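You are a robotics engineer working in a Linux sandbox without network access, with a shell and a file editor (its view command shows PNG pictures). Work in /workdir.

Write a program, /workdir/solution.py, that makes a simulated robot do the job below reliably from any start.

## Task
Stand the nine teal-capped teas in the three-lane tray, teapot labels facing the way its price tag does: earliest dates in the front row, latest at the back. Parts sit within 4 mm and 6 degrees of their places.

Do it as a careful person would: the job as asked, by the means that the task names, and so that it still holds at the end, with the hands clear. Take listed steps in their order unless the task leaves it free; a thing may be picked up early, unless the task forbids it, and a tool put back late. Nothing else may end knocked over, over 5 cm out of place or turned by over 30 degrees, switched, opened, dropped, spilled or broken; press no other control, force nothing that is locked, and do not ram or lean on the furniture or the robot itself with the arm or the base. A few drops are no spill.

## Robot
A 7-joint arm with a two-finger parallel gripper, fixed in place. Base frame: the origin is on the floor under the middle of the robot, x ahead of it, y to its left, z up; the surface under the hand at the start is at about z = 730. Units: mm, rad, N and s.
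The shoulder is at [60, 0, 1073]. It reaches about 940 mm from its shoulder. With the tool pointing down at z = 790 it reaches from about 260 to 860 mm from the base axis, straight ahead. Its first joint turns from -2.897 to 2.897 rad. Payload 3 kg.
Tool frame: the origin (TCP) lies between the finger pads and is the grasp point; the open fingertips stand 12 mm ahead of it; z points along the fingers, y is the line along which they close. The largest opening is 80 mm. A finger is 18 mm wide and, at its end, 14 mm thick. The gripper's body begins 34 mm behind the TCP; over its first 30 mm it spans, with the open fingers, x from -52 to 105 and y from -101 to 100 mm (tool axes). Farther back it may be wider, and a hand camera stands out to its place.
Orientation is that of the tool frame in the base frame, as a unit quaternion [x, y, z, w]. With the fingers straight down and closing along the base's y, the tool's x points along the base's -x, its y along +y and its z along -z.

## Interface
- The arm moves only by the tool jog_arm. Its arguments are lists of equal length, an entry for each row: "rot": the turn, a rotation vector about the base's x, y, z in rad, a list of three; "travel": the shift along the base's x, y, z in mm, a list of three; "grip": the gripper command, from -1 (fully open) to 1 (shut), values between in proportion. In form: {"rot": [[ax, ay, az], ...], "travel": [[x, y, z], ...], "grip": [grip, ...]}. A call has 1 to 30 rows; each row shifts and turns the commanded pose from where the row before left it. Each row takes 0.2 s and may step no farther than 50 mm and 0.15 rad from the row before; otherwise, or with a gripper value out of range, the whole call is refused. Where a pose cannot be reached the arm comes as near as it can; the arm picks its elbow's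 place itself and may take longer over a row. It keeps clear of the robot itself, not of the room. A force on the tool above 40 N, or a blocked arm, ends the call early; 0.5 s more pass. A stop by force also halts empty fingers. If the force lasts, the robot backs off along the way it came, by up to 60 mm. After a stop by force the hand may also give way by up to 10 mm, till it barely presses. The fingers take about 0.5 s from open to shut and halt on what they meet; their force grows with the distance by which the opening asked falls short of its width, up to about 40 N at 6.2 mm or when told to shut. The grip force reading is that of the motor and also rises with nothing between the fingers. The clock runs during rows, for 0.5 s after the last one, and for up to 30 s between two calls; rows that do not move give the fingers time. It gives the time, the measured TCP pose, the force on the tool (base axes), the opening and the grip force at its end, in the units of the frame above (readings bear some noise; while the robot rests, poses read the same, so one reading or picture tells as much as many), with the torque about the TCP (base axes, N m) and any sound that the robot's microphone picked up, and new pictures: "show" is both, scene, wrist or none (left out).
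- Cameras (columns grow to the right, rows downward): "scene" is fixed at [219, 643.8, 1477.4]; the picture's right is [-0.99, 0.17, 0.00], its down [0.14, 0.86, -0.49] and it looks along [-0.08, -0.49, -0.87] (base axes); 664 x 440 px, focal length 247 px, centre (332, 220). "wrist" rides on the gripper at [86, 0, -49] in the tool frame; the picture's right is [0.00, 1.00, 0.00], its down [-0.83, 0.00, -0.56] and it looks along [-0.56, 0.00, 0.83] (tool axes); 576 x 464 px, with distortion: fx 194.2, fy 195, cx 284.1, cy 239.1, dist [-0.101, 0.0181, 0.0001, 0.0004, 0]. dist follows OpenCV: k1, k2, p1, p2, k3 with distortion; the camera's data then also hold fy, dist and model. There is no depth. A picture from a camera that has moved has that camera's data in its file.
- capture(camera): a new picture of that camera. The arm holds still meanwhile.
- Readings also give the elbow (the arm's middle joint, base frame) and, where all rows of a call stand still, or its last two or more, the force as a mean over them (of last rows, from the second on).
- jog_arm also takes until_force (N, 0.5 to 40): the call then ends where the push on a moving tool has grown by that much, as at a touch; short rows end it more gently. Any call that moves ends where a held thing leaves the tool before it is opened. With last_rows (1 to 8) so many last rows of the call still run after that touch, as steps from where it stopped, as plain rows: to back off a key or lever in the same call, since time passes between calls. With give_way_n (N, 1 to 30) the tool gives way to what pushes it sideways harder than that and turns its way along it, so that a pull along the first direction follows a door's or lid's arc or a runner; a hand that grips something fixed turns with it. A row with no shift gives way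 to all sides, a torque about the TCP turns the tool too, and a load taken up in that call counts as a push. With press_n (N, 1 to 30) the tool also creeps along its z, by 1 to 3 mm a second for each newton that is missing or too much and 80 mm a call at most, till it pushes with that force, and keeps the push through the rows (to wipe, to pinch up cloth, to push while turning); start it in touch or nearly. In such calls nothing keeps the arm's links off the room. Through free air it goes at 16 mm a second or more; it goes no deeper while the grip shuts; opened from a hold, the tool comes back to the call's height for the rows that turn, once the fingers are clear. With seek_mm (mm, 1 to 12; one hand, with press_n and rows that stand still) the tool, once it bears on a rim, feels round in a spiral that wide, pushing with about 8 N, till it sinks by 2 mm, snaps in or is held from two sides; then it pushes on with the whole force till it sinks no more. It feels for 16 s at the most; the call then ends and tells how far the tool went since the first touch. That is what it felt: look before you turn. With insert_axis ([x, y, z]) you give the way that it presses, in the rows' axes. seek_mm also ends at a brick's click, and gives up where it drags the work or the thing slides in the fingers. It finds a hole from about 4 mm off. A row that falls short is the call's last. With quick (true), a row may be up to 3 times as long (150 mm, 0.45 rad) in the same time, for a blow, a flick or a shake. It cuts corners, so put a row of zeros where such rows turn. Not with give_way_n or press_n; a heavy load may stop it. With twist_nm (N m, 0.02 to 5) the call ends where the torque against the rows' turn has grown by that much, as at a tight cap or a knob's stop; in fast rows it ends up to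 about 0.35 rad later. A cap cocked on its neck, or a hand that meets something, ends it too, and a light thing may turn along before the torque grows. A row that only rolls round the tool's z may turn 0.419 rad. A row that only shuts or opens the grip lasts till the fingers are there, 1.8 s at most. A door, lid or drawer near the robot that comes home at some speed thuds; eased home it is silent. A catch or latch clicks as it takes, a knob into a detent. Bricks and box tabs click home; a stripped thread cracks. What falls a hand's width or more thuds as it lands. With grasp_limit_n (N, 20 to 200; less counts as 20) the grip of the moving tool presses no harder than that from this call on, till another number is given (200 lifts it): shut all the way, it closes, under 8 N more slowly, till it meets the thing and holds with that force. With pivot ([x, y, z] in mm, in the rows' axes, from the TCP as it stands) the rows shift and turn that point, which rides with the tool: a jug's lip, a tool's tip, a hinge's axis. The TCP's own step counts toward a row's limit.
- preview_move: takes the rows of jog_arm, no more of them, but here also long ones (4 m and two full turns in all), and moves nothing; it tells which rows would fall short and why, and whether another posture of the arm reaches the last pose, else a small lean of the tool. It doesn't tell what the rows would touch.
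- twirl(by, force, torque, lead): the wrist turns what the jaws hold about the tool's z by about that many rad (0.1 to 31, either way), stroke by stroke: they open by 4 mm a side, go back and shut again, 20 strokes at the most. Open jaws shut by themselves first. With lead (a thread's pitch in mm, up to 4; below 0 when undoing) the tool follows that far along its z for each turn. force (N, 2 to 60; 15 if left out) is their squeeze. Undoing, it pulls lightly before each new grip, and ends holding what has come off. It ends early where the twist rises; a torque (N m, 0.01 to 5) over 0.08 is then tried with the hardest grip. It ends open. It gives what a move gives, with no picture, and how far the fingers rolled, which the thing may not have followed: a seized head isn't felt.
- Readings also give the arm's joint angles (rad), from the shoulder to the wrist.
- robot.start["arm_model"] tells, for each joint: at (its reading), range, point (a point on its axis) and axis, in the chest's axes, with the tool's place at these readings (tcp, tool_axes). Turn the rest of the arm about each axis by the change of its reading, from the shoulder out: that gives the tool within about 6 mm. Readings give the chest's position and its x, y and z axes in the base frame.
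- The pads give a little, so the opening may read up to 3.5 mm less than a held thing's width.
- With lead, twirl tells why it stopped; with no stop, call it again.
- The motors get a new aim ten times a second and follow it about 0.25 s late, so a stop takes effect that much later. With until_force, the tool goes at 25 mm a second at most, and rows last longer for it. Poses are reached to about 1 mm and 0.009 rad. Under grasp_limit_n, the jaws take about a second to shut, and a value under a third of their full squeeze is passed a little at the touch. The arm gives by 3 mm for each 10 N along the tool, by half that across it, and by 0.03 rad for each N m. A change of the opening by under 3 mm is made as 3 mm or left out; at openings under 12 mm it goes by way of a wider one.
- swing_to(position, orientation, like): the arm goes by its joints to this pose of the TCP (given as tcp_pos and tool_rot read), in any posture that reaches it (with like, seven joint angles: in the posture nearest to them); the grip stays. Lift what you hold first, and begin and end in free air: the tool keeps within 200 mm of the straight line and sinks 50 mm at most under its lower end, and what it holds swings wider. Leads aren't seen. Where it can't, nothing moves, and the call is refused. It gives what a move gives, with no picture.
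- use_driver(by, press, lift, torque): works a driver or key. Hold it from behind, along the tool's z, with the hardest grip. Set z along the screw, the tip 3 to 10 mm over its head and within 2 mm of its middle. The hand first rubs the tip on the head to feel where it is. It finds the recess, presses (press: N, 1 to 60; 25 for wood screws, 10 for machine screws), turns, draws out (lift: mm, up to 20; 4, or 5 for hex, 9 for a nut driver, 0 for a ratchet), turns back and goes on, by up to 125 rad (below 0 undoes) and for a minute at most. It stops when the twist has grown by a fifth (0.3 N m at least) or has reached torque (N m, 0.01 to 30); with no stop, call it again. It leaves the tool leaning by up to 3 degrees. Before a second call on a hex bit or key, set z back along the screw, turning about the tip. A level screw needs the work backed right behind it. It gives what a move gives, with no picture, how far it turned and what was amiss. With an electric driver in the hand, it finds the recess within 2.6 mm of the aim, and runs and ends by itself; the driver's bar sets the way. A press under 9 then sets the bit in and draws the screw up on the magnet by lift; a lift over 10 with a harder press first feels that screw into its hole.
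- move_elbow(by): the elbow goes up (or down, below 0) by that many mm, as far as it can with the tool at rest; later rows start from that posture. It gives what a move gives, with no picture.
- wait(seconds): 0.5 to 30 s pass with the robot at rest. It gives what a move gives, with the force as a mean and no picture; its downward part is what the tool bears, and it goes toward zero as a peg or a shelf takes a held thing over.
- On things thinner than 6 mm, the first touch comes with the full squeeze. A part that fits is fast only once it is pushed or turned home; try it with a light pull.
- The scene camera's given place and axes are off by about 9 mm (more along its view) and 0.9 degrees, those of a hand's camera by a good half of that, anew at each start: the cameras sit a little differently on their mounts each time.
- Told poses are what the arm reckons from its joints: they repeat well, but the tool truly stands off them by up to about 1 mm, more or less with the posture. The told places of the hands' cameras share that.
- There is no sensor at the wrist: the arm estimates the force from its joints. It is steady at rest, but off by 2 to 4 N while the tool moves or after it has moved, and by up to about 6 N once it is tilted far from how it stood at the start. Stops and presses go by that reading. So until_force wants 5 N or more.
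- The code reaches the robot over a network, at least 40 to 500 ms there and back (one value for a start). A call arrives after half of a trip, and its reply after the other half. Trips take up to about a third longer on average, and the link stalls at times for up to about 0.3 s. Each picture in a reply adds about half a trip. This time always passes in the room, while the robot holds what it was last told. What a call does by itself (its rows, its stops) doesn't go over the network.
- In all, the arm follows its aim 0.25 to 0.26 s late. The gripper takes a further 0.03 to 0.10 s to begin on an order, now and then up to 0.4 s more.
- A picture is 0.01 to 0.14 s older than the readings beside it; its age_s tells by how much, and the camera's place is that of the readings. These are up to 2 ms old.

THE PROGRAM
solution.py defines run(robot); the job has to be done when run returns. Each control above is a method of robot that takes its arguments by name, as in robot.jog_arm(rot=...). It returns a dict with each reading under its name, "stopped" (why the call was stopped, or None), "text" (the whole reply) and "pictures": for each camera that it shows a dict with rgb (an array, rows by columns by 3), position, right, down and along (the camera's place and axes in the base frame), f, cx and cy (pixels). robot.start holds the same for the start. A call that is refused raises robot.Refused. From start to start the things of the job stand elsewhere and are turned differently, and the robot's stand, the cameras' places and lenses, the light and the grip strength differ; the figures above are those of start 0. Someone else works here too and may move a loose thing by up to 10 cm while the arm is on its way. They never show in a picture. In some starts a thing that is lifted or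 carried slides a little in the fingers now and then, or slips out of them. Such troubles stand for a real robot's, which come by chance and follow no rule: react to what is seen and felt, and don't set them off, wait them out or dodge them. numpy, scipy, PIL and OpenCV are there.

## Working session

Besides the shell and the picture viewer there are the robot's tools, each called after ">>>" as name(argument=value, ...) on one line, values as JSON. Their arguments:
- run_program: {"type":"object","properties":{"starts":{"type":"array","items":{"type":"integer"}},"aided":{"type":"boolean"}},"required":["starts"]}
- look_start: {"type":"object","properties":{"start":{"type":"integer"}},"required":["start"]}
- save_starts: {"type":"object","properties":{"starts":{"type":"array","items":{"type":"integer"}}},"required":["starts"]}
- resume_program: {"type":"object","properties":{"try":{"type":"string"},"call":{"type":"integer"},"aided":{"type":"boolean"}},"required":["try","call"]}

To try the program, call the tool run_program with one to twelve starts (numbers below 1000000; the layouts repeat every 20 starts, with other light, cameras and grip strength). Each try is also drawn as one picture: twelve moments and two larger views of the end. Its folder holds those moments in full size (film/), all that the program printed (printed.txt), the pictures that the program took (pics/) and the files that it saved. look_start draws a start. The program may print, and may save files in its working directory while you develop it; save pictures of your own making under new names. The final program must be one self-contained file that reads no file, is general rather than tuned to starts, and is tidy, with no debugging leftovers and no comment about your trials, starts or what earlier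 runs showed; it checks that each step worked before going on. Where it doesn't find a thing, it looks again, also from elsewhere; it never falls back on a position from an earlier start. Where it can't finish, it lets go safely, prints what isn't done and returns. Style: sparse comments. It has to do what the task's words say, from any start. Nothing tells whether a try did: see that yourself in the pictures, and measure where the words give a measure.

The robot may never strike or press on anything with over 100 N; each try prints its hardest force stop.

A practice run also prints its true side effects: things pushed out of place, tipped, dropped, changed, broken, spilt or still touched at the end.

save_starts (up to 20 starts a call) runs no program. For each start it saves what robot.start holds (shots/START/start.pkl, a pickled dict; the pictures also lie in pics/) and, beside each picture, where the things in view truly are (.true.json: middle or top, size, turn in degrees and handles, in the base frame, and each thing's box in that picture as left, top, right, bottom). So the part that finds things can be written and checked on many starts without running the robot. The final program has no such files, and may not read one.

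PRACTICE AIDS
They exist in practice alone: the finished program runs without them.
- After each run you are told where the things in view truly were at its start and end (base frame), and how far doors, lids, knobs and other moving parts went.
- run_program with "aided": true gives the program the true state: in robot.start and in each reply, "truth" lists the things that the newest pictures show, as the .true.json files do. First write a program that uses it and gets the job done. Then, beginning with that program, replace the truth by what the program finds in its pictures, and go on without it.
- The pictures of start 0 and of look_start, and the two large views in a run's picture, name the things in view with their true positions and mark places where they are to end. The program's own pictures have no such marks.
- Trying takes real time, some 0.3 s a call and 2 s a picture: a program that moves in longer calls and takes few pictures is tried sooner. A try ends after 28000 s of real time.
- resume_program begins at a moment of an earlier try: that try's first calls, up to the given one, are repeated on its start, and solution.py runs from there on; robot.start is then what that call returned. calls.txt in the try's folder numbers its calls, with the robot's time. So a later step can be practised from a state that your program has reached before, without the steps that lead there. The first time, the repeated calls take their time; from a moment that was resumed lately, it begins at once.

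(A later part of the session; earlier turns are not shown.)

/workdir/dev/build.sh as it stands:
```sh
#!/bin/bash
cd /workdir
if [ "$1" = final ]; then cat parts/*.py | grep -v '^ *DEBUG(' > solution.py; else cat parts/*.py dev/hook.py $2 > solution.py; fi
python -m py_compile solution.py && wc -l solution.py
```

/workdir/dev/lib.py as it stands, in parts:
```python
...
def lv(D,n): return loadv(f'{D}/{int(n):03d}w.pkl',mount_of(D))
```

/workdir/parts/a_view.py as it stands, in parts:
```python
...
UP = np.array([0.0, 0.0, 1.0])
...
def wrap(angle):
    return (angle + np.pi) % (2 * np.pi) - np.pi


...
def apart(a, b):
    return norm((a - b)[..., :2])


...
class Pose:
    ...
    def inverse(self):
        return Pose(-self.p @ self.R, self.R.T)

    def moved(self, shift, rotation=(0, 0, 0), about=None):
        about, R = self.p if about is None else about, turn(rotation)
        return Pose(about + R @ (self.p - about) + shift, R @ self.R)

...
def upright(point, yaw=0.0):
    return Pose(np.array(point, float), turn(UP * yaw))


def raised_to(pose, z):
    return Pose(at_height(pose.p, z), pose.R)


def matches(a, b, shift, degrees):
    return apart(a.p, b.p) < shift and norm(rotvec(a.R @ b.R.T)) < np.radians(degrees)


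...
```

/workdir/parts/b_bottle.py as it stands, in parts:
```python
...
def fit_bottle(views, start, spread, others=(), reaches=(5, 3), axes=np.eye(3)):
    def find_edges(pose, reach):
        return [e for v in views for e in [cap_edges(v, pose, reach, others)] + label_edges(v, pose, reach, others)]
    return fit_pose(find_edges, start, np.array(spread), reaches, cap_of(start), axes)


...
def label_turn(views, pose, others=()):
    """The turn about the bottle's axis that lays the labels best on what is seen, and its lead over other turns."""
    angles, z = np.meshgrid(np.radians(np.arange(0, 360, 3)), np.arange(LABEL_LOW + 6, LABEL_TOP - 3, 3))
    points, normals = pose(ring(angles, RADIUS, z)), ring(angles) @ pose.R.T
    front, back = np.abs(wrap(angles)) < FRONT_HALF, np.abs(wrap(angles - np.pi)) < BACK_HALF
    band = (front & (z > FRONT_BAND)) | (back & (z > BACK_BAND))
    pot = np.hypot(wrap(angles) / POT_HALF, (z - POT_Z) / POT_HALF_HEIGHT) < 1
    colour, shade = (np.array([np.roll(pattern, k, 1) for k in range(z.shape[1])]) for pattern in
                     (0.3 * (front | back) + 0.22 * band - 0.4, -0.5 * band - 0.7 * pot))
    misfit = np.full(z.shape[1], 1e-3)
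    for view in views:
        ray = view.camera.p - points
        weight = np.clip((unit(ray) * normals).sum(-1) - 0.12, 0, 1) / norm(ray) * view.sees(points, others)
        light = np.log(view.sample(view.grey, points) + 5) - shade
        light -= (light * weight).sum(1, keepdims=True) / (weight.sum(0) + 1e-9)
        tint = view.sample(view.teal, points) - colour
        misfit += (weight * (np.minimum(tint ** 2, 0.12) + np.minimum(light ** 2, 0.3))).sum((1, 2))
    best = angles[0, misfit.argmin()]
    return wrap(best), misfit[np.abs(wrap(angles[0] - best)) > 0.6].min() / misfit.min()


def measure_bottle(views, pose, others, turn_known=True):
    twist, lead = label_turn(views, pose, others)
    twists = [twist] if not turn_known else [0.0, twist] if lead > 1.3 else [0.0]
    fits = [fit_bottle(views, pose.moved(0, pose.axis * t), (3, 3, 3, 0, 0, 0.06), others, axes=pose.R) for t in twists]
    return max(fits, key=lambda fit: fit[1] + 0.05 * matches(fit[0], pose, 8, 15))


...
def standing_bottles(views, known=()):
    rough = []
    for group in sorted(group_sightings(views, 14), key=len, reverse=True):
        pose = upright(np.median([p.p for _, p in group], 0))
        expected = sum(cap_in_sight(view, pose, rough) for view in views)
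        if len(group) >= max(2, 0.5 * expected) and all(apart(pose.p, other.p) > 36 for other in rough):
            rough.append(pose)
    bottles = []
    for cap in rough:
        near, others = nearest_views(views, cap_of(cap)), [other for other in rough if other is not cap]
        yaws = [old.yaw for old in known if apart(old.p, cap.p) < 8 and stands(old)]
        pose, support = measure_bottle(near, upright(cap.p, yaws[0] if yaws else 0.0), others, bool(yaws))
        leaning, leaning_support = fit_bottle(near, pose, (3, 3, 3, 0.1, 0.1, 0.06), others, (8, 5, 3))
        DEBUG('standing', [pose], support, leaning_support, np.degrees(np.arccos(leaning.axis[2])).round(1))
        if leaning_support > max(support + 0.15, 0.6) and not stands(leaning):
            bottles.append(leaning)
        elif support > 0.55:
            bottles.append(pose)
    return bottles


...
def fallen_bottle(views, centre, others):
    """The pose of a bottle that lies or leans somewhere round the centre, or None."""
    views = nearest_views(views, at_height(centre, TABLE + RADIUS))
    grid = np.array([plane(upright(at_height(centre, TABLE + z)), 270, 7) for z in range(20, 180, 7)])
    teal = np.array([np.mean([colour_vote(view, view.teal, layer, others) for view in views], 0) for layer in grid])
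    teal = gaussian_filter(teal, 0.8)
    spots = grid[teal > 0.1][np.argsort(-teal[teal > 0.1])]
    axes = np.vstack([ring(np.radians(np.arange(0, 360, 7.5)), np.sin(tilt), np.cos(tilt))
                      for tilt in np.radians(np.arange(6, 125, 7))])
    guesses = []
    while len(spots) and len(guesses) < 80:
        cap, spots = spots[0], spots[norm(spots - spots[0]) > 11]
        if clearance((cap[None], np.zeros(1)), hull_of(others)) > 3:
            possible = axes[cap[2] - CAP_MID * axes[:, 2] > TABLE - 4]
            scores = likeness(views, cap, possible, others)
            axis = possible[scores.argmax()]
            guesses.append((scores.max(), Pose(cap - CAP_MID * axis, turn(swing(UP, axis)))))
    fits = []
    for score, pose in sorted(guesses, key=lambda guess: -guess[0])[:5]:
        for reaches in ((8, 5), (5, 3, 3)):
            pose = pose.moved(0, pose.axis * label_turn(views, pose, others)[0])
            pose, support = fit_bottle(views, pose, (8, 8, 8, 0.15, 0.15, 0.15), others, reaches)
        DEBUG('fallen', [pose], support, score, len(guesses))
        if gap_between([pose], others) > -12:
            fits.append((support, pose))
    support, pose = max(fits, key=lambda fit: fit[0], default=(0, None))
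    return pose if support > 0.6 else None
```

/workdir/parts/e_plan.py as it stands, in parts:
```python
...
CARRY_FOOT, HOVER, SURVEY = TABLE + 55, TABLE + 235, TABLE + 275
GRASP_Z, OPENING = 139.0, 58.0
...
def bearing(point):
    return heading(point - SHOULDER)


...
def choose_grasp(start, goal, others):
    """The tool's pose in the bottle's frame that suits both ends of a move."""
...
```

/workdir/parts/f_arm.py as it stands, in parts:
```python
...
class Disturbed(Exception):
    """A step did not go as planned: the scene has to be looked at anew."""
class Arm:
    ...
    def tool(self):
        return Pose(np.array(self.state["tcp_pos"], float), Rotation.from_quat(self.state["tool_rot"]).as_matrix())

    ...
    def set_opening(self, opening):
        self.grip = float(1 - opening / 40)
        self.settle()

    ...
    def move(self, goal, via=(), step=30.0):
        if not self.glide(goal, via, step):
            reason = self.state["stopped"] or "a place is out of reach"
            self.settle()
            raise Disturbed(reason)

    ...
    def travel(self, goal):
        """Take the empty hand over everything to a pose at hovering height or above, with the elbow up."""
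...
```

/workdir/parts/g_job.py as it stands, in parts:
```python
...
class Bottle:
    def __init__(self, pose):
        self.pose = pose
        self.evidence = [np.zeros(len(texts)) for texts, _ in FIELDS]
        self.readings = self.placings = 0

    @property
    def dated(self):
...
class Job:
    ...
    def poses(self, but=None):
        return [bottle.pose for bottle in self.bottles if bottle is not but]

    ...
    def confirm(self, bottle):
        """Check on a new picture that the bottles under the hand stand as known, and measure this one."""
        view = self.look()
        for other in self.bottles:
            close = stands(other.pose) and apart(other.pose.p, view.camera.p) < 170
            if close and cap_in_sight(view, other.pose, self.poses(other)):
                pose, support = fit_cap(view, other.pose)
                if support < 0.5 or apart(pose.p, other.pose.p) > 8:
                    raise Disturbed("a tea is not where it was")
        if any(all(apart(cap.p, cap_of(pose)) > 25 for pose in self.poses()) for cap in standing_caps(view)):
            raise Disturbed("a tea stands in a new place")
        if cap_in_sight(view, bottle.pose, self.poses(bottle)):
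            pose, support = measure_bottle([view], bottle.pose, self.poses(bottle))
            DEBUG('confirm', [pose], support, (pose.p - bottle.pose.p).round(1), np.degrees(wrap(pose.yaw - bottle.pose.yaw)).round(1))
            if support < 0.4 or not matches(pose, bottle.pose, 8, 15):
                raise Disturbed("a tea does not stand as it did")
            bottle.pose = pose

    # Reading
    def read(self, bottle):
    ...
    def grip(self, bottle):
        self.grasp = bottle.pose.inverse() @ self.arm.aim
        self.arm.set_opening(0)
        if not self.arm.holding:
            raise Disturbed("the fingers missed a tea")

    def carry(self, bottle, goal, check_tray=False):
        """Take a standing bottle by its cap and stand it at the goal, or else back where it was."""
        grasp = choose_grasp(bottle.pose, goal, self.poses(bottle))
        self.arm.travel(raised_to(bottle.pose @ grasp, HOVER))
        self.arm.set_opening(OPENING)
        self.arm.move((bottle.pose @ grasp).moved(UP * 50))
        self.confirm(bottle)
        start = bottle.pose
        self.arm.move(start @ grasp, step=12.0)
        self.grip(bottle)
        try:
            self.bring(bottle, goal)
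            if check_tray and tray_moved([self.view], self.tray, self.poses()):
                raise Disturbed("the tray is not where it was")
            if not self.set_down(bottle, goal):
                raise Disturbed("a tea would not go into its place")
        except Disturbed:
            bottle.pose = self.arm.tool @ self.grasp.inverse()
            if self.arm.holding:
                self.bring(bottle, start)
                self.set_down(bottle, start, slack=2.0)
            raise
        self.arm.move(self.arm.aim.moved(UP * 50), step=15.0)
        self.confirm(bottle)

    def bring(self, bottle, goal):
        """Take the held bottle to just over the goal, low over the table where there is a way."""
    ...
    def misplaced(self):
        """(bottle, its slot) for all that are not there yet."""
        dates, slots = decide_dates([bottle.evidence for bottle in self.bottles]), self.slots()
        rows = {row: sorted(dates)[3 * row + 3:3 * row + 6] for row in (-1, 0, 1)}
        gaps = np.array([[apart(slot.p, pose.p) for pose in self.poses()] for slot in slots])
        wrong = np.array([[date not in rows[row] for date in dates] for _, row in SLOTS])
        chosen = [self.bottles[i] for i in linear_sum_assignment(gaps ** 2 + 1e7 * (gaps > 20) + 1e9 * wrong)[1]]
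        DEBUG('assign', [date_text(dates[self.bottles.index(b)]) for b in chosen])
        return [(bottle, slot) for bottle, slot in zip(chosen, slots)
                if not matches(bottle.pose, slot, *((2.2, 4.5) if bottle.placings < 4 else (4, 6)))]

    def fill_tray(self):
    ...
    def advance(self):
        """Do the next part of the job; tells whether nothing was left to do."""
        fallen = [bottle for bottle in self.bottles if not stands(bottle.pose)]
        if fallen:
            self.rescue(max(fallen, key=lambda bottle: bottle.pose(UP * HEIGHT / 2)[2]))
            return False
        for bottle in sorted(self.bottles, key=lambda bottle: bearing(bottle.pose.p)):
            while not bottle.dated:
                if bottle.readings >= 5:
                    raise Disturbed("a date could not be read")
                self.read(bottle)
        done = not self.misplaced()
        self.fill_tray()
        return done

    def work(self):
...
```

```bash
cd /workdir && python - <<'E'
def sub(f,a,b):
    s=open(f).read(); assert s.count(a)==1,(f,a); open(f,'w').write(s.replace(a,b))
sub('parts/b_bottle.py','''        pose, support = measure_bottle(near, upright(cap.p, yaws[0] if yaws else 0.0), others, bool(yaws))
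''','''        start = upright(cap.p, yaws[0] if yaws else 0.0)
        pose, support = measure_bottle(near, start, others, bool(yaws))
        if yaws:
            # Labels between close neighbours hardly show, so a known turn yields only to a clearly better one.
            unturned = fit_bottle(near, start, (3, 3, 3, 0, 0, 0), others)
            pose = unturned[0] if unturned[1] > support - 0.08 else pose
''')
sub('parts/g_job.py','''            if support < 0.4 or not matches(pose, bottle.pose, 8, 15):
                raise Disturbed("a tea does not stand as it did")
            bottle.pose = pose
''','''            as_known = support > 0.4 and matches(pose, bottle.pose, 8, 15)
            if support > 0.4:
                bottle.pose = pose
            if not as_known:
                raise Disturbed("a tea does not stand as it did")
''')
sub('parts/g_job.py','''        self.readings = self.placings = 0
''','''        self.readings = self.placings = 0
        self.settled = False
''')
sub('parts/g_job.py','''        self.grasp = bottle.pose.inverse() @ self.arm.aim
''','''        self.grasp, bottle.settled = bottle.pose.inverse() @ self.arm.aim, False
''')
sub('parts/g_job.py','''        self.arm.move(self.arm.aim.moved(UP * 50), step=15.0)
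        self.confirm(bottle)
''','''        self.arm.move(self.arm.aim.moved(UP * 50), step=15.0)
        self.confirm(bottle)
        bottle.settled = True
''')
sub('parts/g_job.py','''                if not matches(bottle.pose, slot, *((2.2, 4.5) if bottle.placings < 4 else (4, 6)))]''',
'''                if not (bottle.settled and matches(bottle.pose, slot, *((2.2, 4.5) if bottle.placings < 4 else (4, 6))))]''')
E
cat > dev/t16.py <<'E'
exec(open('dev/lib.py').read())
def DEBUG(*a): pass
rng=np.random.default_rng(0);R=[]
for D in sorted(glob.glob('runs/01[34]*')):
    L=open(D+'/log.txt').read()
    ns=re.findall(r'PIC (\d+) wrist.*\n  # confirm <\[(.*?)\]',L)
    for n,c in [ns[i] for i in rng.permutation(len(ns))[:10]]:
        v=lv(D,n);c=np.array(c.split(),float)
        b=min(v.B,key=lambda b:apart(b.p,c));O=[o for o in v.B if o is not b];row=[]
        if apart(v.tool.p,b.p)>5: continue
        for t in (0,7,15,40,90,180):
            p,su=measure_bottle([v],b.moved(0,UP*np.radians(t)*rng.choice([-1,1])),O);row.append(abs(np.degrees(wrap(p.yaw-b.yaw))))
        R.append(row)
        if max(row)>4: print(D,n,np.round(row),np.round(label_turn([v],b,O),2))
print(len(R),(np.array(R)<4).mean(0))
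E
OMP_NUM_THREADS=1 timeout 550 python dev/t16.py
```

```text
runs/013_start45 70 [  1.   1.  15.  40.  86. 177.] [0.   1.27]
runs/013_start45 86 [  0.   0.  15.  41.  93. 180.] [0.   1.07]
runs/013_start48 76 [  0.   0.  15.  40.  92. 180.] [0.05 1.07]
runs/013_start55 62 [  0.   0.  17.  36.  90. 178.] [0.   1.24]
runs/013_start55 87 [  1.   1.  15.  40.  83. 175.] [0.   1.07]
runs/013_start56 88 [  1.   2.   9.  40.  89. 179.] [0.05 1.09]
runs/013_start56 52 [  0.   0.  15.  40.  91. 175.] [-0.05  1.18]
runs/013_start56 82 [  0.   0.  16.  41.  91. 178.] [-0.05  1.28]
runs/013_start56 65 [  0.   0.  14.  35.  90. 180.] [0.   1.23]
runs/013_start57 69 [  1.   0.   1.  40.  93. 180.] [-0.05  1.04]
runs/013_start57 31 [  0.   0.   4.  45.  90. 167.] [0.   1.22]
runs/013_start57 107 [  0.   0.  15.  41.  91. 180.] [2.83 1.04]
runs/013_start57 86 [  1.   1.  14.  41.  84. 173.] [0.   1.08]
runs/013_start57 80 [  1.   1.  12.  38.  91. 179.] [0.   1.27]
runs/013_start58 96 [  0.   0.  15.   0.  96. 177.] [0.  1.3]
runs/013_start59 28 [  0.   0.   3.  46.  96. 178.] [0.   1.24]
runs/013_start59 54 [  0.   0.  15.  40.  88. 178.] [0.   1.25]
runs/013_start59 86 [  1.   1.  15.  40.  88. 179.] [0.   1.26]
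runs/014_start60 72 [  0.   0.  16.  44.  87. 178.] [-0.05  1.28]
runs/014_start61 97 [  0.   0.  15.  40.  88. 178.] [0.   1.27]
runs/014_start61 39 [  0.   0.   1.  40.  91. 180.] [-0.05  1.21]
runs/014_start62 75 [  0.   0.  15.  42.  91. 180.] [-0.05  1.28]
runs/014_start63 80 [  0.   0.  23.  40.  88. 175.] [0.   1.21]
runs/014_start63 48 [  0.   1.   0.  47.  90. 180.] [0.   1.28]
runs/014_start63 97 [ 0.  0.  0. 44.  0.  0.] [0.05 1.31]
runs/014_start64 88 [  0.   0.  14.  42.  91. 179.] [0.   1.22]
runs/014_start65 90 [  1.   1.  14.  41.  95. 180.] [-0.05  1.12]
runs/014_start65 48 [ 1.  0. 12.  1.  1.  1.] [-0.05  1.7 ]
runs/014_start65 42 [  0.   0.  15.  35.  90. 175.] [0.   1.28]
runs/014_start65 64 [ 0.  0.  0. 40.  0.  0.] [0.   1.66]
runs/014_start65 85 [  1.   1.  15.   1.  89. 177.] [-0.05  1.3 ]
runs/014_start65 60 [ 0.  0.  0. 45.  0.  0.] [0.   1.33]
runs/014_start66 74 [  0.   0.  14.  40.  87. 176.] [0.05 1.21]
runs/014_start66 90 [  0.   0.  11.  43.  95. 175.] [0.   1.16]
runs/014_start66 80 [  0.   1.  12.  42.  91. 179.] [-0.05  1.22]
runs/014_start66 85 [ 1.  1.  1. 41.  1.  1.] [-0.1  1.3]
runs/014_start66 43 [  1.   1.  15.  37.  90. 172.] [0.   1.24]
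runs/014_start67 81 [  1.   1.  15.  40.  90. 179.] [-0.05  1.16]
runs/014_start67 76 [  0.   0.  17.  46.  97. 179.] [0.   1.21]
runs/014_start67 23 [  1.   1.  17.  40.  91. 179.] [-0.05  1.17]
146 [1.     1.     0.7877 0.7466 0.7603 0.7603]
```

```bash
cd /workdir && python - <<'E'
def sub(f,a,b):
    s=open(f).read(); assert s.count(a)==1,(f,a); open(f,'w').write(s.replace(a,b))
sub('parts/b_bottle.py','''    twist, lead = label_turn(views, pose, others)
    twists = [twist] if not turn_known else [0.0, twist] if lead > 1.3 else [0.0]
''','''    twists = [0.0] * turn_known + [label_turn(views, pose, others)]
''')
sub('parts/b_bottle.py','''    best = angles[0, misfit.argmin()]
    return wrap(best), misfit[np.abs(wrap(angles[0] - best)) > 0.6].min() / misfit.min()
''','''    return wrap(angles[0, misfit.argmin()])
''')
sub('parts/b_bottle.py',''' on what is seen, and its lead over other turns."""''',''' on what is seen."""''')
sub('parts/b_bottle.py','''label_turn(views, pose, others)[0])''','''label_turn(views, pose, others))''')
E
cat > dev/t16.py <<'E'
exec(open('dev/lib.py').read())
def DEBUG(*a): pass
rng=np.random.default_rng(0);R=[];S=[]
for D in sorted(glob.glob('runs/01[34]*')):
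    L=open(D+'/log.txt').read()
    ns=re.findall(r'PIC (\d+) wrist.*\n  # confirm <\[(.*?)\]',L)
    for n,c in ns:
        v=lv(D,n);c=np.array(c.split(),float)
        b=min(v.B,key=lambda b:apart(b.p,c));O=[o for o in v.B if o is not b];row=[];sup=[]
        for t in (0,15,40,180):
            p,su=measure_bottle([v],b.moved(0,UP*np.radians(t)*rng.choice([-1,1])),O);row.append(abs(np.degrees(wrap(p.yaw-b.yaw))));sup.append(su)
        R.append(row);S.append(sup)
        if max(row)>4: print(D,n,np.round(row),np.round(sup,2),np.round(label_turn([v],b,O),2),round(apart(v.tool.p,b.p)))
print(len(R),(np.array(R)<4).mean(0),np.percentile(np.array(S)[:,0],[0,1,5,50]))
E
OMP_NUM_THREADS=1 timeout 570 python dev/t16.py | tail -70
```

```text
runs/013_start45 86 [ 0.  0. 39.  0.] [0.77 0.77 0.71 0.77] 0.0 2
runs/013_start48 101 [  0.  15.  40. 180.] [0.32 0.22 0.25 0.32] 0.0 66
runs/013_start56 53 [  0. 161. 161. 161.] [0.87 0.86 0.86 0.86] -2.83 1
runs/013_start56 65 [ 0.  0. 42.  0.] [0.72 0.72 0.67 0.72] 0.0 2
runs/013_start56 88 [  1.   1.  40. 179.] [0.68 0.68 0.66 0.65] 0.05 2
runs/013_start57 107 [  0. 162. 162. 162.] [0.73 0.66 0.66 0.66] 2.83 1
runs/013_start58 44 [ 1. 15.  1.  1.] [0.91 0.88 0.91 0.91] 0.0 111
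runs/013_start59 49 [ 0.  0. 44.  0.] [0.91 0.91 0.91 0.91] -0.05 2
runs/014_start62 78 [ 0.  0. 38.  0.] [0.7  0.7  0.65 0.7 ] 0.0 3
runs/014_start63 39 [  0.  15.  40. 179.] [0.98 0.98 0.98 0.96] 0.0 1
runs/014_start64 113 [ 0. 11.  0.  0.] [0.83 0.78 0.82 0.83] 0.0 1
runs/014_start65 48 [ 1. 12.  1.  1.] [0.92 0.88 0.92 0.91] -0.05 2
runs/014_start65 64 [ 0.  0. 40.  0.] [0.88 0.88 0.94 0.88] 0.0 1
runs/014_start66 48 [0. 5. 0. 0.] [0.9  0.86 0.9  0.9 ] 0.0 0
runs/014_start66 80 [ 0.  0. 43.  0.] [0.75 0.74 0.73 0.74] -0.05 1
runs/014_start66 90 [ 0.  0. 43.  0.] [0.68 0.68 0.65 0.68] 0.0 1
416 [1.     0.9808 0.9712 0.988 ] [0.325  0.6875 0.7663 0.9221]
```

```bash
cd /workdir && sed -i 's/k<5/k<25/; s/Pool(8)/Pool(2)/' dev/t15.py && OMP_NUM_THREADS=1 OPENBLAS_NUM_THREADS=1 timeout 570 python dev/t15.py | cut -c1-400
```

```text
39
3 297
 true: gain pct [0.005 0.033 0.131 0.148] err pct [  0.7   2.7  34.7 127.5] bad [[0.02, 4.23], [0.02, 4.0], [0.01, 3.76], [0.03, 4.27], [0.14, 127.51], [0.01, 7.05], [0.14, 40.57], [0.1, 5.48], [0.07, 5.36], [0.0, 3.62], [0.15, 34.65], [0.07, 4.61], [0.09, 4.37], [0.01, 3.82], [0.02, 7.06], [0.05, 8.77], [0.13, 34.67], [0.02, 5.87], [0.04, 3.73], [0.01, 6.7]]
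 margin 0.05 switch [0.05 0.67 0.68 0.34 0.8 ] right [0.03 0.64 0.62 0.27 0.71]
 margin 0.08 switch [0.02 0.45 0.47 0.21 0.67] right [0.   0.43 0.44 0.18 0.6 ]
 margin 0.1 switch [0.02 0.3  0.31 0.15 0.51] right [0.   0.29 0.29 0.14 0.48]
 margin 0.15 switch [0.   0.06 0.07 0.01 0.2 ] right [0.   0.05 0.07 0.01 0.2 ]
6 54
 true: gain pct [0.001 0.017 0.046 0.061] err pct [0.3 0.9 1.3 1.3] bad []
 margin 0.05 switch [0.02 1.   1.   1.   1.  ] right [0.02 1.   1.   1.   0.98]
 margin 0.08 switch [0. 1. 1. 1. 1.] right [0.   1.   1.   1.   0.98]
 margin 0.1 switch [0.   0.96 0.98 1.   1.  ] right [0.   0.96 0.98 1.   0.98]
 margin 0.15 switch [0.   0.63 0.87 1.   0.94] right [0.   0.63 0.87 1.   0.93]
```

```bash
cd /workdir && python - <<'E'
def sub(f,a,b):
    s=open(f).read(); assert s.count(a)==1,(f,a); open(f,'w').write(s.replace(a,b))
sub('parts/b_bottle.py','support - 0.08 else','support - 0.2 else')
sub('parts/g_job.py','''    def carry(self, bottle, goal, check_tray=False):
        """Take a standing bottle by its cap and stand it at the goal, or else back where it was."""
        grasp = choose_grasp(bottle.pose, goal, self.poses(bottle))
        self.arm.travel(raised_to(bottle.pose @ grasp, HOVER))
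        self.arm.set_opening(OPENING)
        self.arm.move((bottle.pose @ grasp).moved(UP * 50))
        self.confirm(bottle)
''','''    def approach(self, bottle, goal):
        """Measure a standing bottle from just above its cap; gives the grasp for taking it to the goal."""
        grasp = choose_grasp(bottle.pose, goal, self.poses(bottle))
        self.arm.travel(raised_to(bottle.pose @ grasp, HOVER))
        self.arm.set_opening(OPENING)
        self.arm.move((bottle.pose @ grasp).moved(UP * 50))
        self.confirm(bottle)
        return grasp

    def carry(self, bottle, goal, check_tray=False):
        """Take a standing bottle by its cap and stand it at the goal, or else back where it was."""
        grasp = self.approach(bottle, goal)
''')
sub('parts/g_job.py','''        done = not self.misplaced()
        self.fill_tray()
        return done
''','''        if not self.misplaced():
            return True
        self.fill_tray()
        for bottle in sorted(self.bottles, key=lambda bottle: bearing(bottle.pose.p)):
            self.approach(bottle, bottle.pose)
        return False
''')
E
dev/build.sh
```

```text
1573 solution.py
```

>>> run_program(starts=[64,68,69,70,71,72,73,78], aided=true)

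```text
start 64: the program ran to its end; ended at 759 s after 455 calls; force stops 0; side effects: none; picture: runs/015_start64/film.png
truly, at the start (base frame, mm): teal-capped tea bottle middle [132.0, 736.0, 807.0], turned 154.0 degrees; teal-capped tea bottle middle [196.0, 671.0, 807.0], turned 29.0 degrees; teal-capped tea bottle middle [259.0, 606.0, 807.0], turned 114.0 degrees; teal-capped tea bottle middle [101.0, 642.0, 807.0], turned -166.0 degrees; teal-capped tea bottle middle [164.0, 577.0, 807.0], turned 139.0 degrees; teal-capped tea bottle middle [542.0, 274.0, 807.0], turned 175.0 degrees; teal-capped tea bottle middle [677.0, 181.0, 807.0], turned -10.0 degrees; teal-capped tea bottle middle [600.0, 127.0, 807.0], turned 135.0 degrees; teal-capped tea bottle middle [518.0, 184.0, 807.0], turned 75.0 degrees; teal bottle cap middle [518.0, 184.0, 875.0], turned 75.0 degrees; teal bottle cap middle [542.0, 274.0, 875.0], turned 175.0 degrees; teal bottle cap middle [600.0, 127.0, 875.0], turned 135.0 degrees; teal bottle cap middle [677.0, 181.0, 875.0], turned -10.0 degrees; shallow tea case middle [584.0, 191.0, 743.0], turned -35.0 degrees; front stop middle [640.0, 364.0, 756.0], turned -45.0 degrees; three-lane tray middle [364.0, 406.0, 753.0], turned -45.0 degrees
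truly, at the end (base frame, mm): teal-capped tea bottle middle [363.0, 496.0, 812.0], turned -46.0 degrees; teal-capped tea bottle middle [279.0, 413.0, 812.0], turned -46.0 degrees; teal-capped tea bottle middle [367.0, 407.0, 812.0], turned -47.0 degrees; teal-capped tea bottle middle [321.0, 455.0, 812.0], turned -45.0 degrees; teal-capped tea bottle middle [408.0, 450.0, 812.0], turned -46.0 degrees; teal-capped tea bottle middle [323.0, 367.0, 812.0], turned -46.0 degrees; teal-capped tea bottle middle [455.0, 404.0, 812.0], turned -46.0 degrees; teal-capped tea bottle middle [371.0, 319.0, 812.0], turned -45.0 degrees; teal-capped tea bottle middle [413.0, 363.0, 812.0], turned -45.0 degrees; teal bottle cap middle [367.0, 407.0, 881.0], turned -47.0 degrees; teal bottle cap middle [408.0, 450.0, 881.0], turned -46.0 degrees; teal bottle cap middle [323.0, 367.0, 881.0], turned -46.0 degrees; teal bottle cap middle [413.0, 363.0, 881.0], turned -45.0 degrees; teal bottle cap middle [321.0, 455.0, 881.0], turned -45.0 degrees; teal bottle cap middle [279.0, 413.0, 881.0], turned -46.0 degrees; teal bottle cap middle [363.0, 496.0, 881.0], turned -46.0 degrees
All nine teas stand in the tray, earliest dates in front.

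start 68: the program ran to its end; ended at 719 s after 365 calls; force stops 0; side effects: none; picture: runs/015_start68/film.png
truly, at the start (base frame, mm): teal-capped tea bottle middle [257.0, 590.0, 807.0], turned 160.0 degrees; teal-capped tea bottle middle [327.0, 531.0, 807.0], turned 35.0 degrees; teal-capped tea bottle middle [396.0, 472.0, 807.0], turned 120.0 degrees; teal-capped tea bottle middle [235.0, 493.0, 807.0], turned -160.0 degrees; teal-capped tea bottle middle [304.0, 434.0, 807.0], turned 145.0 degrees; teal-capped tea bottle middle [697.0, 181.0, 807.0], turned 179.0 degrees; teal-capped tea bottle middle [838.0, 98.0, 807.0], turned -6.0 degrees; teal-capped tea bottle middle [766.0, 38.0, 807.0], turned 139.0 degrees; teal-capped tea bottle middle [680.0, 89.0, 807.0], turned 79.0 degrees; teal bottle cap middle [680.0, 89.0, 875.0], turned 79.0 degrees; teal bottle cap middle [697.0, 181.0, 875.0], turned 179.0 degrees; three-lane tray middle [541.0, 300.0, 753.0], turned -45.0 degrees; teal bottle cap middle [766.0, 38.0, 875.0], turned 139.0 degrees; shallow tea case middle [745.0, 101.0, 743.0], turned -31.0 degrees; teal bottle cap middle [304.0, 434.0, 875.0], turned 145.0 degrees; teal bottle cap middle [838.0, 98.0, 875.0], turned -6.0 degrees
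truly, at the end (base frame, mm): teal-capped tea bottle middle [539.0, 390.0, 812.0], turned -46.0 degrees; teal-capped tea bottle middle [454.0, 306.0, 812.0], turned -46.0 degrees; teal-capped tea bottle middle [543.0, 302.0, 812.0], turned -46.0 degrees; teal-capped tea bottle middle [496.0, 349.0, 812.0], turned -47.0 degrees; teal-capped tea bottle middle [585.0, 345.0, 812.0], turned -46.0 degrees; teal-capped tea bottle middle [500.0, 261.0, 812.0], turned -46.0 degrees; teal-capped tea bottle middle [631.0, 300.0, 812.0], turned -45.0 degrees; teal-capped tea bottle middle [545.0, 213.0, 812.0], turned -46.0 degrees; teal-capped tea bottle middle [589.0, 257.0, 812.0], turned -45.0 degrees; teal bottle cap middle [543.0, 302.0, 881.0], turned -46.0 degrees; teal bottle cap middle [500.0, 261.0, 881.0], turned -46.0 degrees; teal bottle cap middle [586.0, 345.0, 881.0], turned -46.0 degrees; teal bottle cap middle [496.0, 349.0, 881.0], turned -47.0 degrees; teal bottle cap middle [589.0, 257.0, 881.0], turned -45.0 degrees; teal bottle cap middle [539.0, 390.0, 881.0], turned -46.0 degrees; teal bottle cap middle [454.0, 306.0, 881.0], turned -46.0 degrees
All nine teas stand in the tray, earliest dates in front.

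start 69: the program ran to its end; ended at 648 s after 377 calls; force stops 0; side effects: none; picture: runs/015_start69/film.png
truly, at the start (base frame, mm): teal-capped tea bottle middle [174.0, 557.0, 807.0], turned 159.0 degrees; teal-capped tea bottle middle [242.0, 498.0, 807.0], turned 34.0 degrees; teal-capped tea bottle middle [311.0, 438.0, 807.0], turned 119.0 degrees; teal-capped tea bottle middle [150.0, 461.0, 807.0], turned -161.0 degrees; teal-capped tea bottle middle [219.0, 402.0, 807.0], turned 144.0 degrees; teal-capped tea bottle middle [657.0, 130.0, 807.0], turned 158.0 degrees; teal-capped tea bottle middle [759.0, 1.0, 807.0], turned -27.0 degrees; teal-capped tea bottle middle [670.0, -28.0, 807.0], turned 118.0 degrees; teal-capped tea bottle middle [608.0, 51.0, 807.0], turned 58.0 degrees; teal bottle cap middle [608.0, 51.0, 875.0], turned 58.0 degrees; teal bottle cap middle [657.0, 130.0, 875.0], turned 158.0 degrees; three-lane tray middle [435.0, 265.0, 753.0], turned -45.0 degrees; teal bottle cap middle [219.0, 402.0, 875.0], turned 144.0 degrees; teal bottle cap middle [311.0, 438.0, 875.0], turned 119.0 degrees; teal bottle cap middle [670.0, -28.0, 875.0], turned 118.0 degrees; teal bottle cap middle [242.0, 498.0, 875.0], turned 34.0 degrees
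truly, at the end (base frame, mm): teal-capped tea bottle middle [433.0, 355.0, 812.0], turned -45.0 degrees; teal-capped tea bottle middle [348.0, 269.0, 812.0], turned -46.0 degrees; teal-capped tea bottle middle [437.0, 266.0, 812.0], turned -45.0 degrees; teal-capped tea bottle middle [390.0, 314.0, 812.0], turned -45.0 degrees; teal-capped tea bottle middle [479.0, 310.0, 812.0], turned -46.0 degrees; teal-capped tea bottle middle [395.0, 225.0, 812.0], turned -46.0 degrees; teal-capped tea bottle middle [525.0, 264.0, 812.0], turned -45.0 degrees; teal-capped tea bottle middle [441.0, 178.0, 812.0], turned -46.0 degrees; teal-capped tea bottle middle [484.0, 222.0, 812.0], turned -45.0 degrees; teal bottle cap middle [437.0, 266.0, 881.0], turned -45.0 degrees; teal bottle cap middle [395.0, 225.0, 881.0], turned -46.0 degrees; teal bottle cap middle [479.0, 310.0, 881.0], turned -46.0 degrees; teal bottle cap middle [484.0, 222.0, 881.0], turned -45.0 degrees; teal bottle cap middle [390.0, 314.0, 881.0], turned -45.0 degrees; teal bottle cap middle [433.0, 355.0, 881.0], turned -45.0 degrees; teal bottle cap middle [525.0, 264.0, 881.0], turned -45.0 degrees
All nine teas stand in the tray, earliest dates in front.

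start 70: the program ran to its end; ended at 684 s after 384 calls; force stops 0; side effects: none; picture: runs/015_start70/film.png
truly, at the start (base frame, mm): teal-capped tea bottle middle [164.0, 607.0, 807.0], turned 144.0 degrees; teal-capped tea bottle middle [215.0, 531.0, 807.0], turned 19.0 degrees; teal-capped tea bottle middle [266.0, 456.0, 807.0], turned 104.0 degrees; teal-capped tea bottle middle [117.0, 519.0, 807.0], turned -176.0 degrees; teal-capped tea bottle middle [168.0, 444.0, 807.0], turned 129.0 degrees; teal-capped tea bottle middle [576.0, 201.0, 807.0], turned 166.0 degrees; teal-capped tea bottle middle [695.0, 88.0, 807.0], turned -19.0 degrees; teal-capped tea bottle middle [611.0, 46.0, 807.0], turned 126.0 degrees; teal-capped tea bottle middle [539.0, 115.0, 807.0], turned 66.0 degrees; teal bottle cap middle [117.0, 519.0, 875.0], turned -176.0 degrees; teal bottle cap middle [168.0, 444.0, 875.0], turned 129.0 degrees; teal bottle cap middle [215.0, 531.0, 875.0], turned 19.0 degrees; teal bottle cap middle [164.0, 607.0, 875.0], turned 144.0 degrees; teal bottle cap middle [266.0, 456.0, 875.0], turned 104.0 degrees; shallow tea case middle [179.0, 507.0, 743.0], turned -56.0 degrees; green lane tag middle [297.0, 629.0, 757.0], turned -45.0 degrees
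truly, at the end (base frame, mm): teal-capped tea bottle middle [398.0, 392.0, 812.0], turned -44.0 degrees; teal-capped tea bottle middle [314.0, 306.0, 812.0], turned -46.0 degrees; teal-capped tea bottle middle [402.0, 303.0, 812.0], turned -46.0 degrees; teal-capped tea bottle middle [357.0, 348.0, 812.0], turned -46.0 degrees; teal-capped tea bottle middle [444.0, 345.0, 812.0], turned -44.0 degrees; teal-capped tea bottle middle [360.0, 259.0, 812.0], turned -45.0 degrees; teal-capped tea bottle middle [491.0, 299.0, 812.0], turned -45.0 degrees; teal-capped tea bottle middle [406.0, 214.0, 812.0], turned -46.0 degrees; teal-capped tea bottle middle [448.0, 256.0, 812.0], turned -46.0 degrees; teal bottle cap middle [402.0, 303.0, 881.0], turned -46.0 degrees; teal bottle cap middle [444.0, 345.0, 881.0], turned -44.0 degrees; teal bottle cap middle [360.0, 259.0, 881.0], turned -45.0 degrees; teal bottle cap middle [357.0, 348.0, 881.0], turned -46.0 degrees; teal bottle cap middle [448.0, 256.0, 881.0], turned -46.0 degrees; teal bottle cap middle [314.0, 306.0, 881.0], turned -46.0 degrees; teal bottle cap middle [398.0, 392.0, 881.0], turned -44.0 degrees
All nine teas stand in the tray, earliest dates in front.

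start 71: the program ran to its end; ended at 564 s after 359 calls; force stops 0; side effects: none; picture: runs/015_start71/film.png
truly, at the start (base frame, mm): teal-capped tea bottle middle [126.0, 685.0, 807.0], turned 165.0 degrees; teal-capped tea bottle middle [201.0, 633.0, 807.0], turned 40.0 degrees; teal-capped tea bottle middle [275.0, 581.0, 807.0], turned 125.0 degrees; teal-capped tea bottle middle [113.0, 586.0, 807.0], turned -155.0 degrees; teal-capped tea bottle middle [188.0, 534.0, 807.0], turned 150.0 degrees; teal-capped tea bottle middle [585.0, 244.0, 807.0], turned 167.0 degrees; teal-capped tea bottle middle [706.0, 134.0, 807.0], turned -18.0 degrees; teal-capped tea bottle middle [623.0, 90.0, 807.0], turned 127.0 degrees; teal-capped tea bottle middle [549.0, 158.0, 807.0], turned 67.0 degrees; teal bottle cap middle [549.0, 158.0, 875.0], turned 67.0 degrees; teal bottle cap middle [623.0, 90.0, 875.0], turned 127.0 degrees; teal bottle cap middle [585.0, 244.0, 875.0], turned 167.0 degrees; teal bottle cap middle [706.0, 134.0, 875.0], turned -18.0 degrees; shallow tea case middle [616.0, 157.0, 743.0], turned -43.0 degrees; three-lane tray middle [399.0, 371.0, 753.0], turned -45.0 degrees; front stop middle [675.0, 329.0, 756.0], turned -45.0 degrees
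truly, at the end (base frame, mm): teal-capped tea bottle middle [398.0, 462.0, 812.0], turned -46.0 degrees; teal-capped tea bottle middle [313.0, 377.0, 812.0], turned -46.0 degrees; teal-capped tea bottle middle [401.0, 372.0, 812.0], turned -45.0 degrees; teal-capped tea bottle middle [356.0, 419.0, 812.0], turned -45.0 degrees; teal-capped tea bottle middle [444.0, 416.0, 812.0], turned -45.0 degrees; teal-capped tea bottle middle [360.0, 330.0, 812.0], turned -46.0 degrees; teal-capped tea bottle middle [490.0, 371.0, 812.0], turned -44.0 degrees; teal-capped tea bottle middle [405.0, 285.0, 812.0], turned -47.0 degrees; teal-capped tea bottle middle [448.0, 326.0, 812.0], turned -45.0 degrees; teal bottle cap middle [401.0, 372.0, 881.0], turned -45.0 degrees; teal bottle cap middle [360.0, 330.0, 881.0], turned -46.0 degrees; teal bottle cap middle [444.0, 416.0, 881.0], turned -45.0 degrees; teal bottle cap middle [356.0, 419.0, 881.0], turned -45.0 degrees; teal bottle cap middle [448.0, 326.0, 881.0], turned -45.0 degrees; teal bottle cap middle [405.0, 285.0, 881.0], turned -47.0 degrees; teal bottle cap middle [313.0, 377.0, 881.0], turned -46.0 degrees
All nine teas stand in the tray, earliest dates in front.

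start 72: the program ran to its end; ended at 696 s after 378 calls; force stops 0; side effects: none; picture: runs/015_start72/film.png
truly, at the start (base frame, mm): teal-capped tea bottle middle [294.0, 710.0, 807.0], turned 148.0 degrees; teal-capped tea bottle middle [350.0, 638.0, 807.0], turned 23.0 degrees; teal-capped tea bottle middle [406.0, 567.0, 807.0], turned 108.0 degrees; teal-capped tea bottle middle [253.0, 620.0, 807.0], turned -172.0 degrees; teal-capped tea bottle middle [309.0, 548.0, 807.0], turned 133.0 degrees; teal-capped tea bottle middle [744.0, 262.0, 807.0], turned 156.0 degrees; teal-capped tea bottle middle [841.0, 130.0, 807.0], turned -29.0 degrees; teal-capped tea bottle middle [751.0, 103.0, 807.0], turned 116.0 degrees; teal-capped tea bottle middle [692.0, 184.0, 807.0], turned 56.0 degrees; teal bottle cap middle [309.0, 548.0, 875.0], turned 133.0 degrees; teal bottle cap middle [406.0, 567.0, 875.0], turned 108.0 degrees; three-lane tray middle [541.0, 371.0, 753.0], turned -45.0 degrees; teal bottle cap middle [692.0, 184.0, 875.0], turned 56.0 degrees; teal bottle cap middle [744.0, 262.0, 875.0], turned 156.0 degrees; teal bottle cap middle [350.0, 638.0, 875.0], turned 23.0 degrees; teal bottle cap middle [253.0, 620.0, 875.0], turned -172.0 degrees
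truly, at the end (base frame, mm): teal-capped tea bottle middle [538.0, 462.0, 812.0], turned -46.0 degrees; teal-capped tea bottle middle [455.0, 377.0, 812.0], turned -46.0 degrees; teal-capped tea bottle middle [542.0, 373.0, 812.0], turned -44.0 degrees; teal-capped tea bottle middle [496.0, 420.0, 812.0], turned -45.0 degrees; teal-capped tea bottle middle [586.0, 416.0, 812.0], turned -43.0 degrees; teal-capped tea bottle middle [501.0, 331.0, 812.0], turned -46.0 degrees; teal-capped tea bottle middle [632.0, 371.0, 812.0], turned -46.0 degrees; teal-capped tea bottle middle [546.0, 285.0, 812.0], turned -46.0 degrees; teal-capped tea bottle middle [589.0, 327.0, 812.0], turned -45.0 degrees; teal bottle cap middle [542.0, 373.0, 881.0], turned -44.0 degrees; teal bottle cap middle [501.0, 331.0, 881.0], turned -46.0 degrees; teal bottle cap middle [586.0, 416.0, 881.0], turned -43.0 degrees; teal bottle cap middle [589.0, 327.0, 881.0], turned -45.0 degrees; teal bottle cap middle [496.0, 420.0, 881.0], turned -45.0 degrees; teal bottle cap middle [455.0, 377.0, 881.0], turned -46.0 degrees; teal bottle cap middle [546.0, 285.0, 881.0], turned -46.0 degrees
All nine teas stand in the tray, earliest dates in front.

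start 73: the program ran to its end; ended at 679 s after 369 calls; force stops 0; side effects: none; picture: runs/015_start73/film.png
truly, at the start (base frame, mm): teal-capped tea bottle middle [83.0, 577.0, 807.0], turned 163.0 degrees; teal-capped tea bottle middle [156.0, 523.0, 807.0], turned 38.0 degrees; teal-capped tea bottle middle [228.0, 468.0, 807.0], turned 123.0 degrees; teal-capped tea bottle middle [66.0, 480.0, 807.0], turned -157.0 degrees; teal-capped tea bottle middle [139.0, 425.0, 807.0], turned 148.0 degrees; teal-capped tea bottle middle [565.0, 180.0, 807.0], turned 151.0 degrees; teal-capped tea bottle middle [650.0, 40.0, 807.0], turned -34.0 degrees; teal-capped tea bottle middle [558.0, 22.0, 807.0], turned 111.0 degrees; teal-capped tea bottle middle [506.0, 108.0, 807.0], turned 51.0 degrees; teal bottle cap middle [228.0, 468.0, 875.0], turned 123.0 degrees; teal bottle cap middle [139.0, 425.0, 875.0], turned 148.0 degrees; teal bottle cap middle [156.0, 523.0, 875.0], turned 38.0 degrees; teal bottle cap middle [66.0, 480.0, 875.0], turned -157.0 degrees; teal bottle cap middle [83.0, 577.0, 875.0], turned 163.0 degrees; red lane tag middle [289.0, 567.0, 757.0], turned -45.0 degrees; shallow tea case middle [129.0, 488.0, 743.0], turned -37.0 degrees
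truly, at the end (base frame, mm): teal-capped tea bottle middle [328.0, 391.0, 812.0], turned -44.0 degrees; teal-capped tea bottle middle [242.0, 306.0, 812.0], turned -45.0 degrees; teal-capped tea bottle middle [331.0, 303.0, 812.0], turned -45.0 degrees; teal-capped tea bottle middle [286.0, 349.0, 812.0], turned -47.0 degrees; teal-capped tea bottle middle [373.0, 346.0, 812.0], turned -44.0 degrees; teal-capped tea bottle middle [289.0, 260.0, 812.0], turned -46.0 degrees; teal-capped tea bottle middle [420.0, 299.0, 812.0], turned -45.0 degrees; teal-capped tea bottle middle [336.0, 214.0, 812.0], turned -46.0 degrees; teal-capped tea bottle middle [377.0, 256.0, 812.0], turned -46.0 degrees; teal bottle cap middle [331.0, 303.0, 881.0], turned -45.0 degrees; teal bottle cap middle [373.0, 346.0, 881.0], turned -44.0 degrees; teal bottle cap middle [289.0, 260.0, 881.0], turned -46.0 degrees; teal bottle cap middle [286.0, 349.0, 881.0], turned -47.0 degrees; teal bottle cap middle [377.0, 256.0, 881.0], turned -46.0 degrees; teal bottle cap middle [328.0, 391.0, 881.0], turned -44.0 degrees; teal bottle cap middle [336.0, 214.0, 881.0], turned -46.0 degrees
All nine teas stand in the tray, earliest dates in front.

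start 78: the program ran to its end; ended at 700 s after 362 calls; force stops 0; side effects: none; picture: runs/015_start78/film.png
truly, at the start (base frame, mm): teal-capped tea bottle middle [558.0, 294.0, 807.0], turned 97.0 degrees; teal-capped tea bottle middle [537.0, 206.0, 807.0], turned -28.0 degrees; teal-capped tea bottle middle [516.0, 117.0, 807.0], turned 57.0 degrees; teal-capped tea bottle middle [462.0, 270.0, 807.0], turned 137.0 degrees; teal-capped tea bottle middle [441.0, 182.0, 807.0], turned 82.0 degrees; teal-capped tea bottle middle [578.0, -294.0, 807.0], turned 113.0 degrees; teal-capped tea bottle middle [558.0, -456.0, 807.0], turned -72.0 degrees; teal-capped tea bottle middle [475.0, -414.0, 807.0], turned 73.0 degrees; teal-capped tea bottle middle [487.0, -314.0, 807.0], turned 13.0 degrees; teal bottle cap middle [487.0, -314.0, 875.0], turned 13.0 degrees; teal bottle cap middle [475.0, -414.0, 875.0], turned 73.0 degrees; teal bottle cap middle [578.0, -294.0, 875.0], turned 113.0 degrees; teal bottle cap middle [558.0, -456.0, 875.0], turned -72.0 degrees; shallow tea case middle [525.0, -369.0, 743.0], turned -97.0 degrees; three-lane tray middle [495.0, -70.0, 753.0], turned -90.0 degrees; front stop middle [660.0, -295.0, 756.0], turned -90.0 degrees
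truly, at the end (base frame, mm): teal-capped tea bottle middle [558.0, -4.0, 812.0], turned -91.0 degrees; teal-capped tea bottle middle [438.0, -4.0, 812.0], turned -91.0 degrees; teal-capped tea bottle middle [498.0, -70.0, 812.0], turned -90.0 degrees; teal-capped tea bottle middle [499.0, -5.0, 812.0], turned -91.0 degrees; teal-capped tea bottle middle [559.0, -70.0, 812.0], turned -89.0 degrees; teal-capped tea bottle middle [439.0, -70.0, 812.0], turned -91.0 degrees; teal-capped tea bottle middle [559.0, -134.0, 812.0], turned -90.0 degrees; teal-capped tea bottle middle [438.0, -136.0, 812.0], turned -90.0 degrees; teal-capped tea bottle middle [499.0, -135.0, 812.0], turned -90.0 degrees; teal bottle cap middle [498.0, -70.0, 881.0], turned -90.0 degrees; teal bottle cap middle [439.0, -70.0, 881.0], turned -91.0 degrees; teal bottle cap middle [559.0, -70.0, 881.0], turned -89.0 degrees; teal bottle cap middle [499.0, -5.0, 881.0], turned -91.0 degrees; teal bottle cap middle [499.0, -135.0, 881.0], turned -90.0 degrees; teal bottle cap middle [558.0, -4.0, 881.0], turned -91.0 degrees; teal bottle cap middle [559.0, -134.0, 881.0], turned -90.0 degrees
All nine teas stand in the tray, earliest dates in front.
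```

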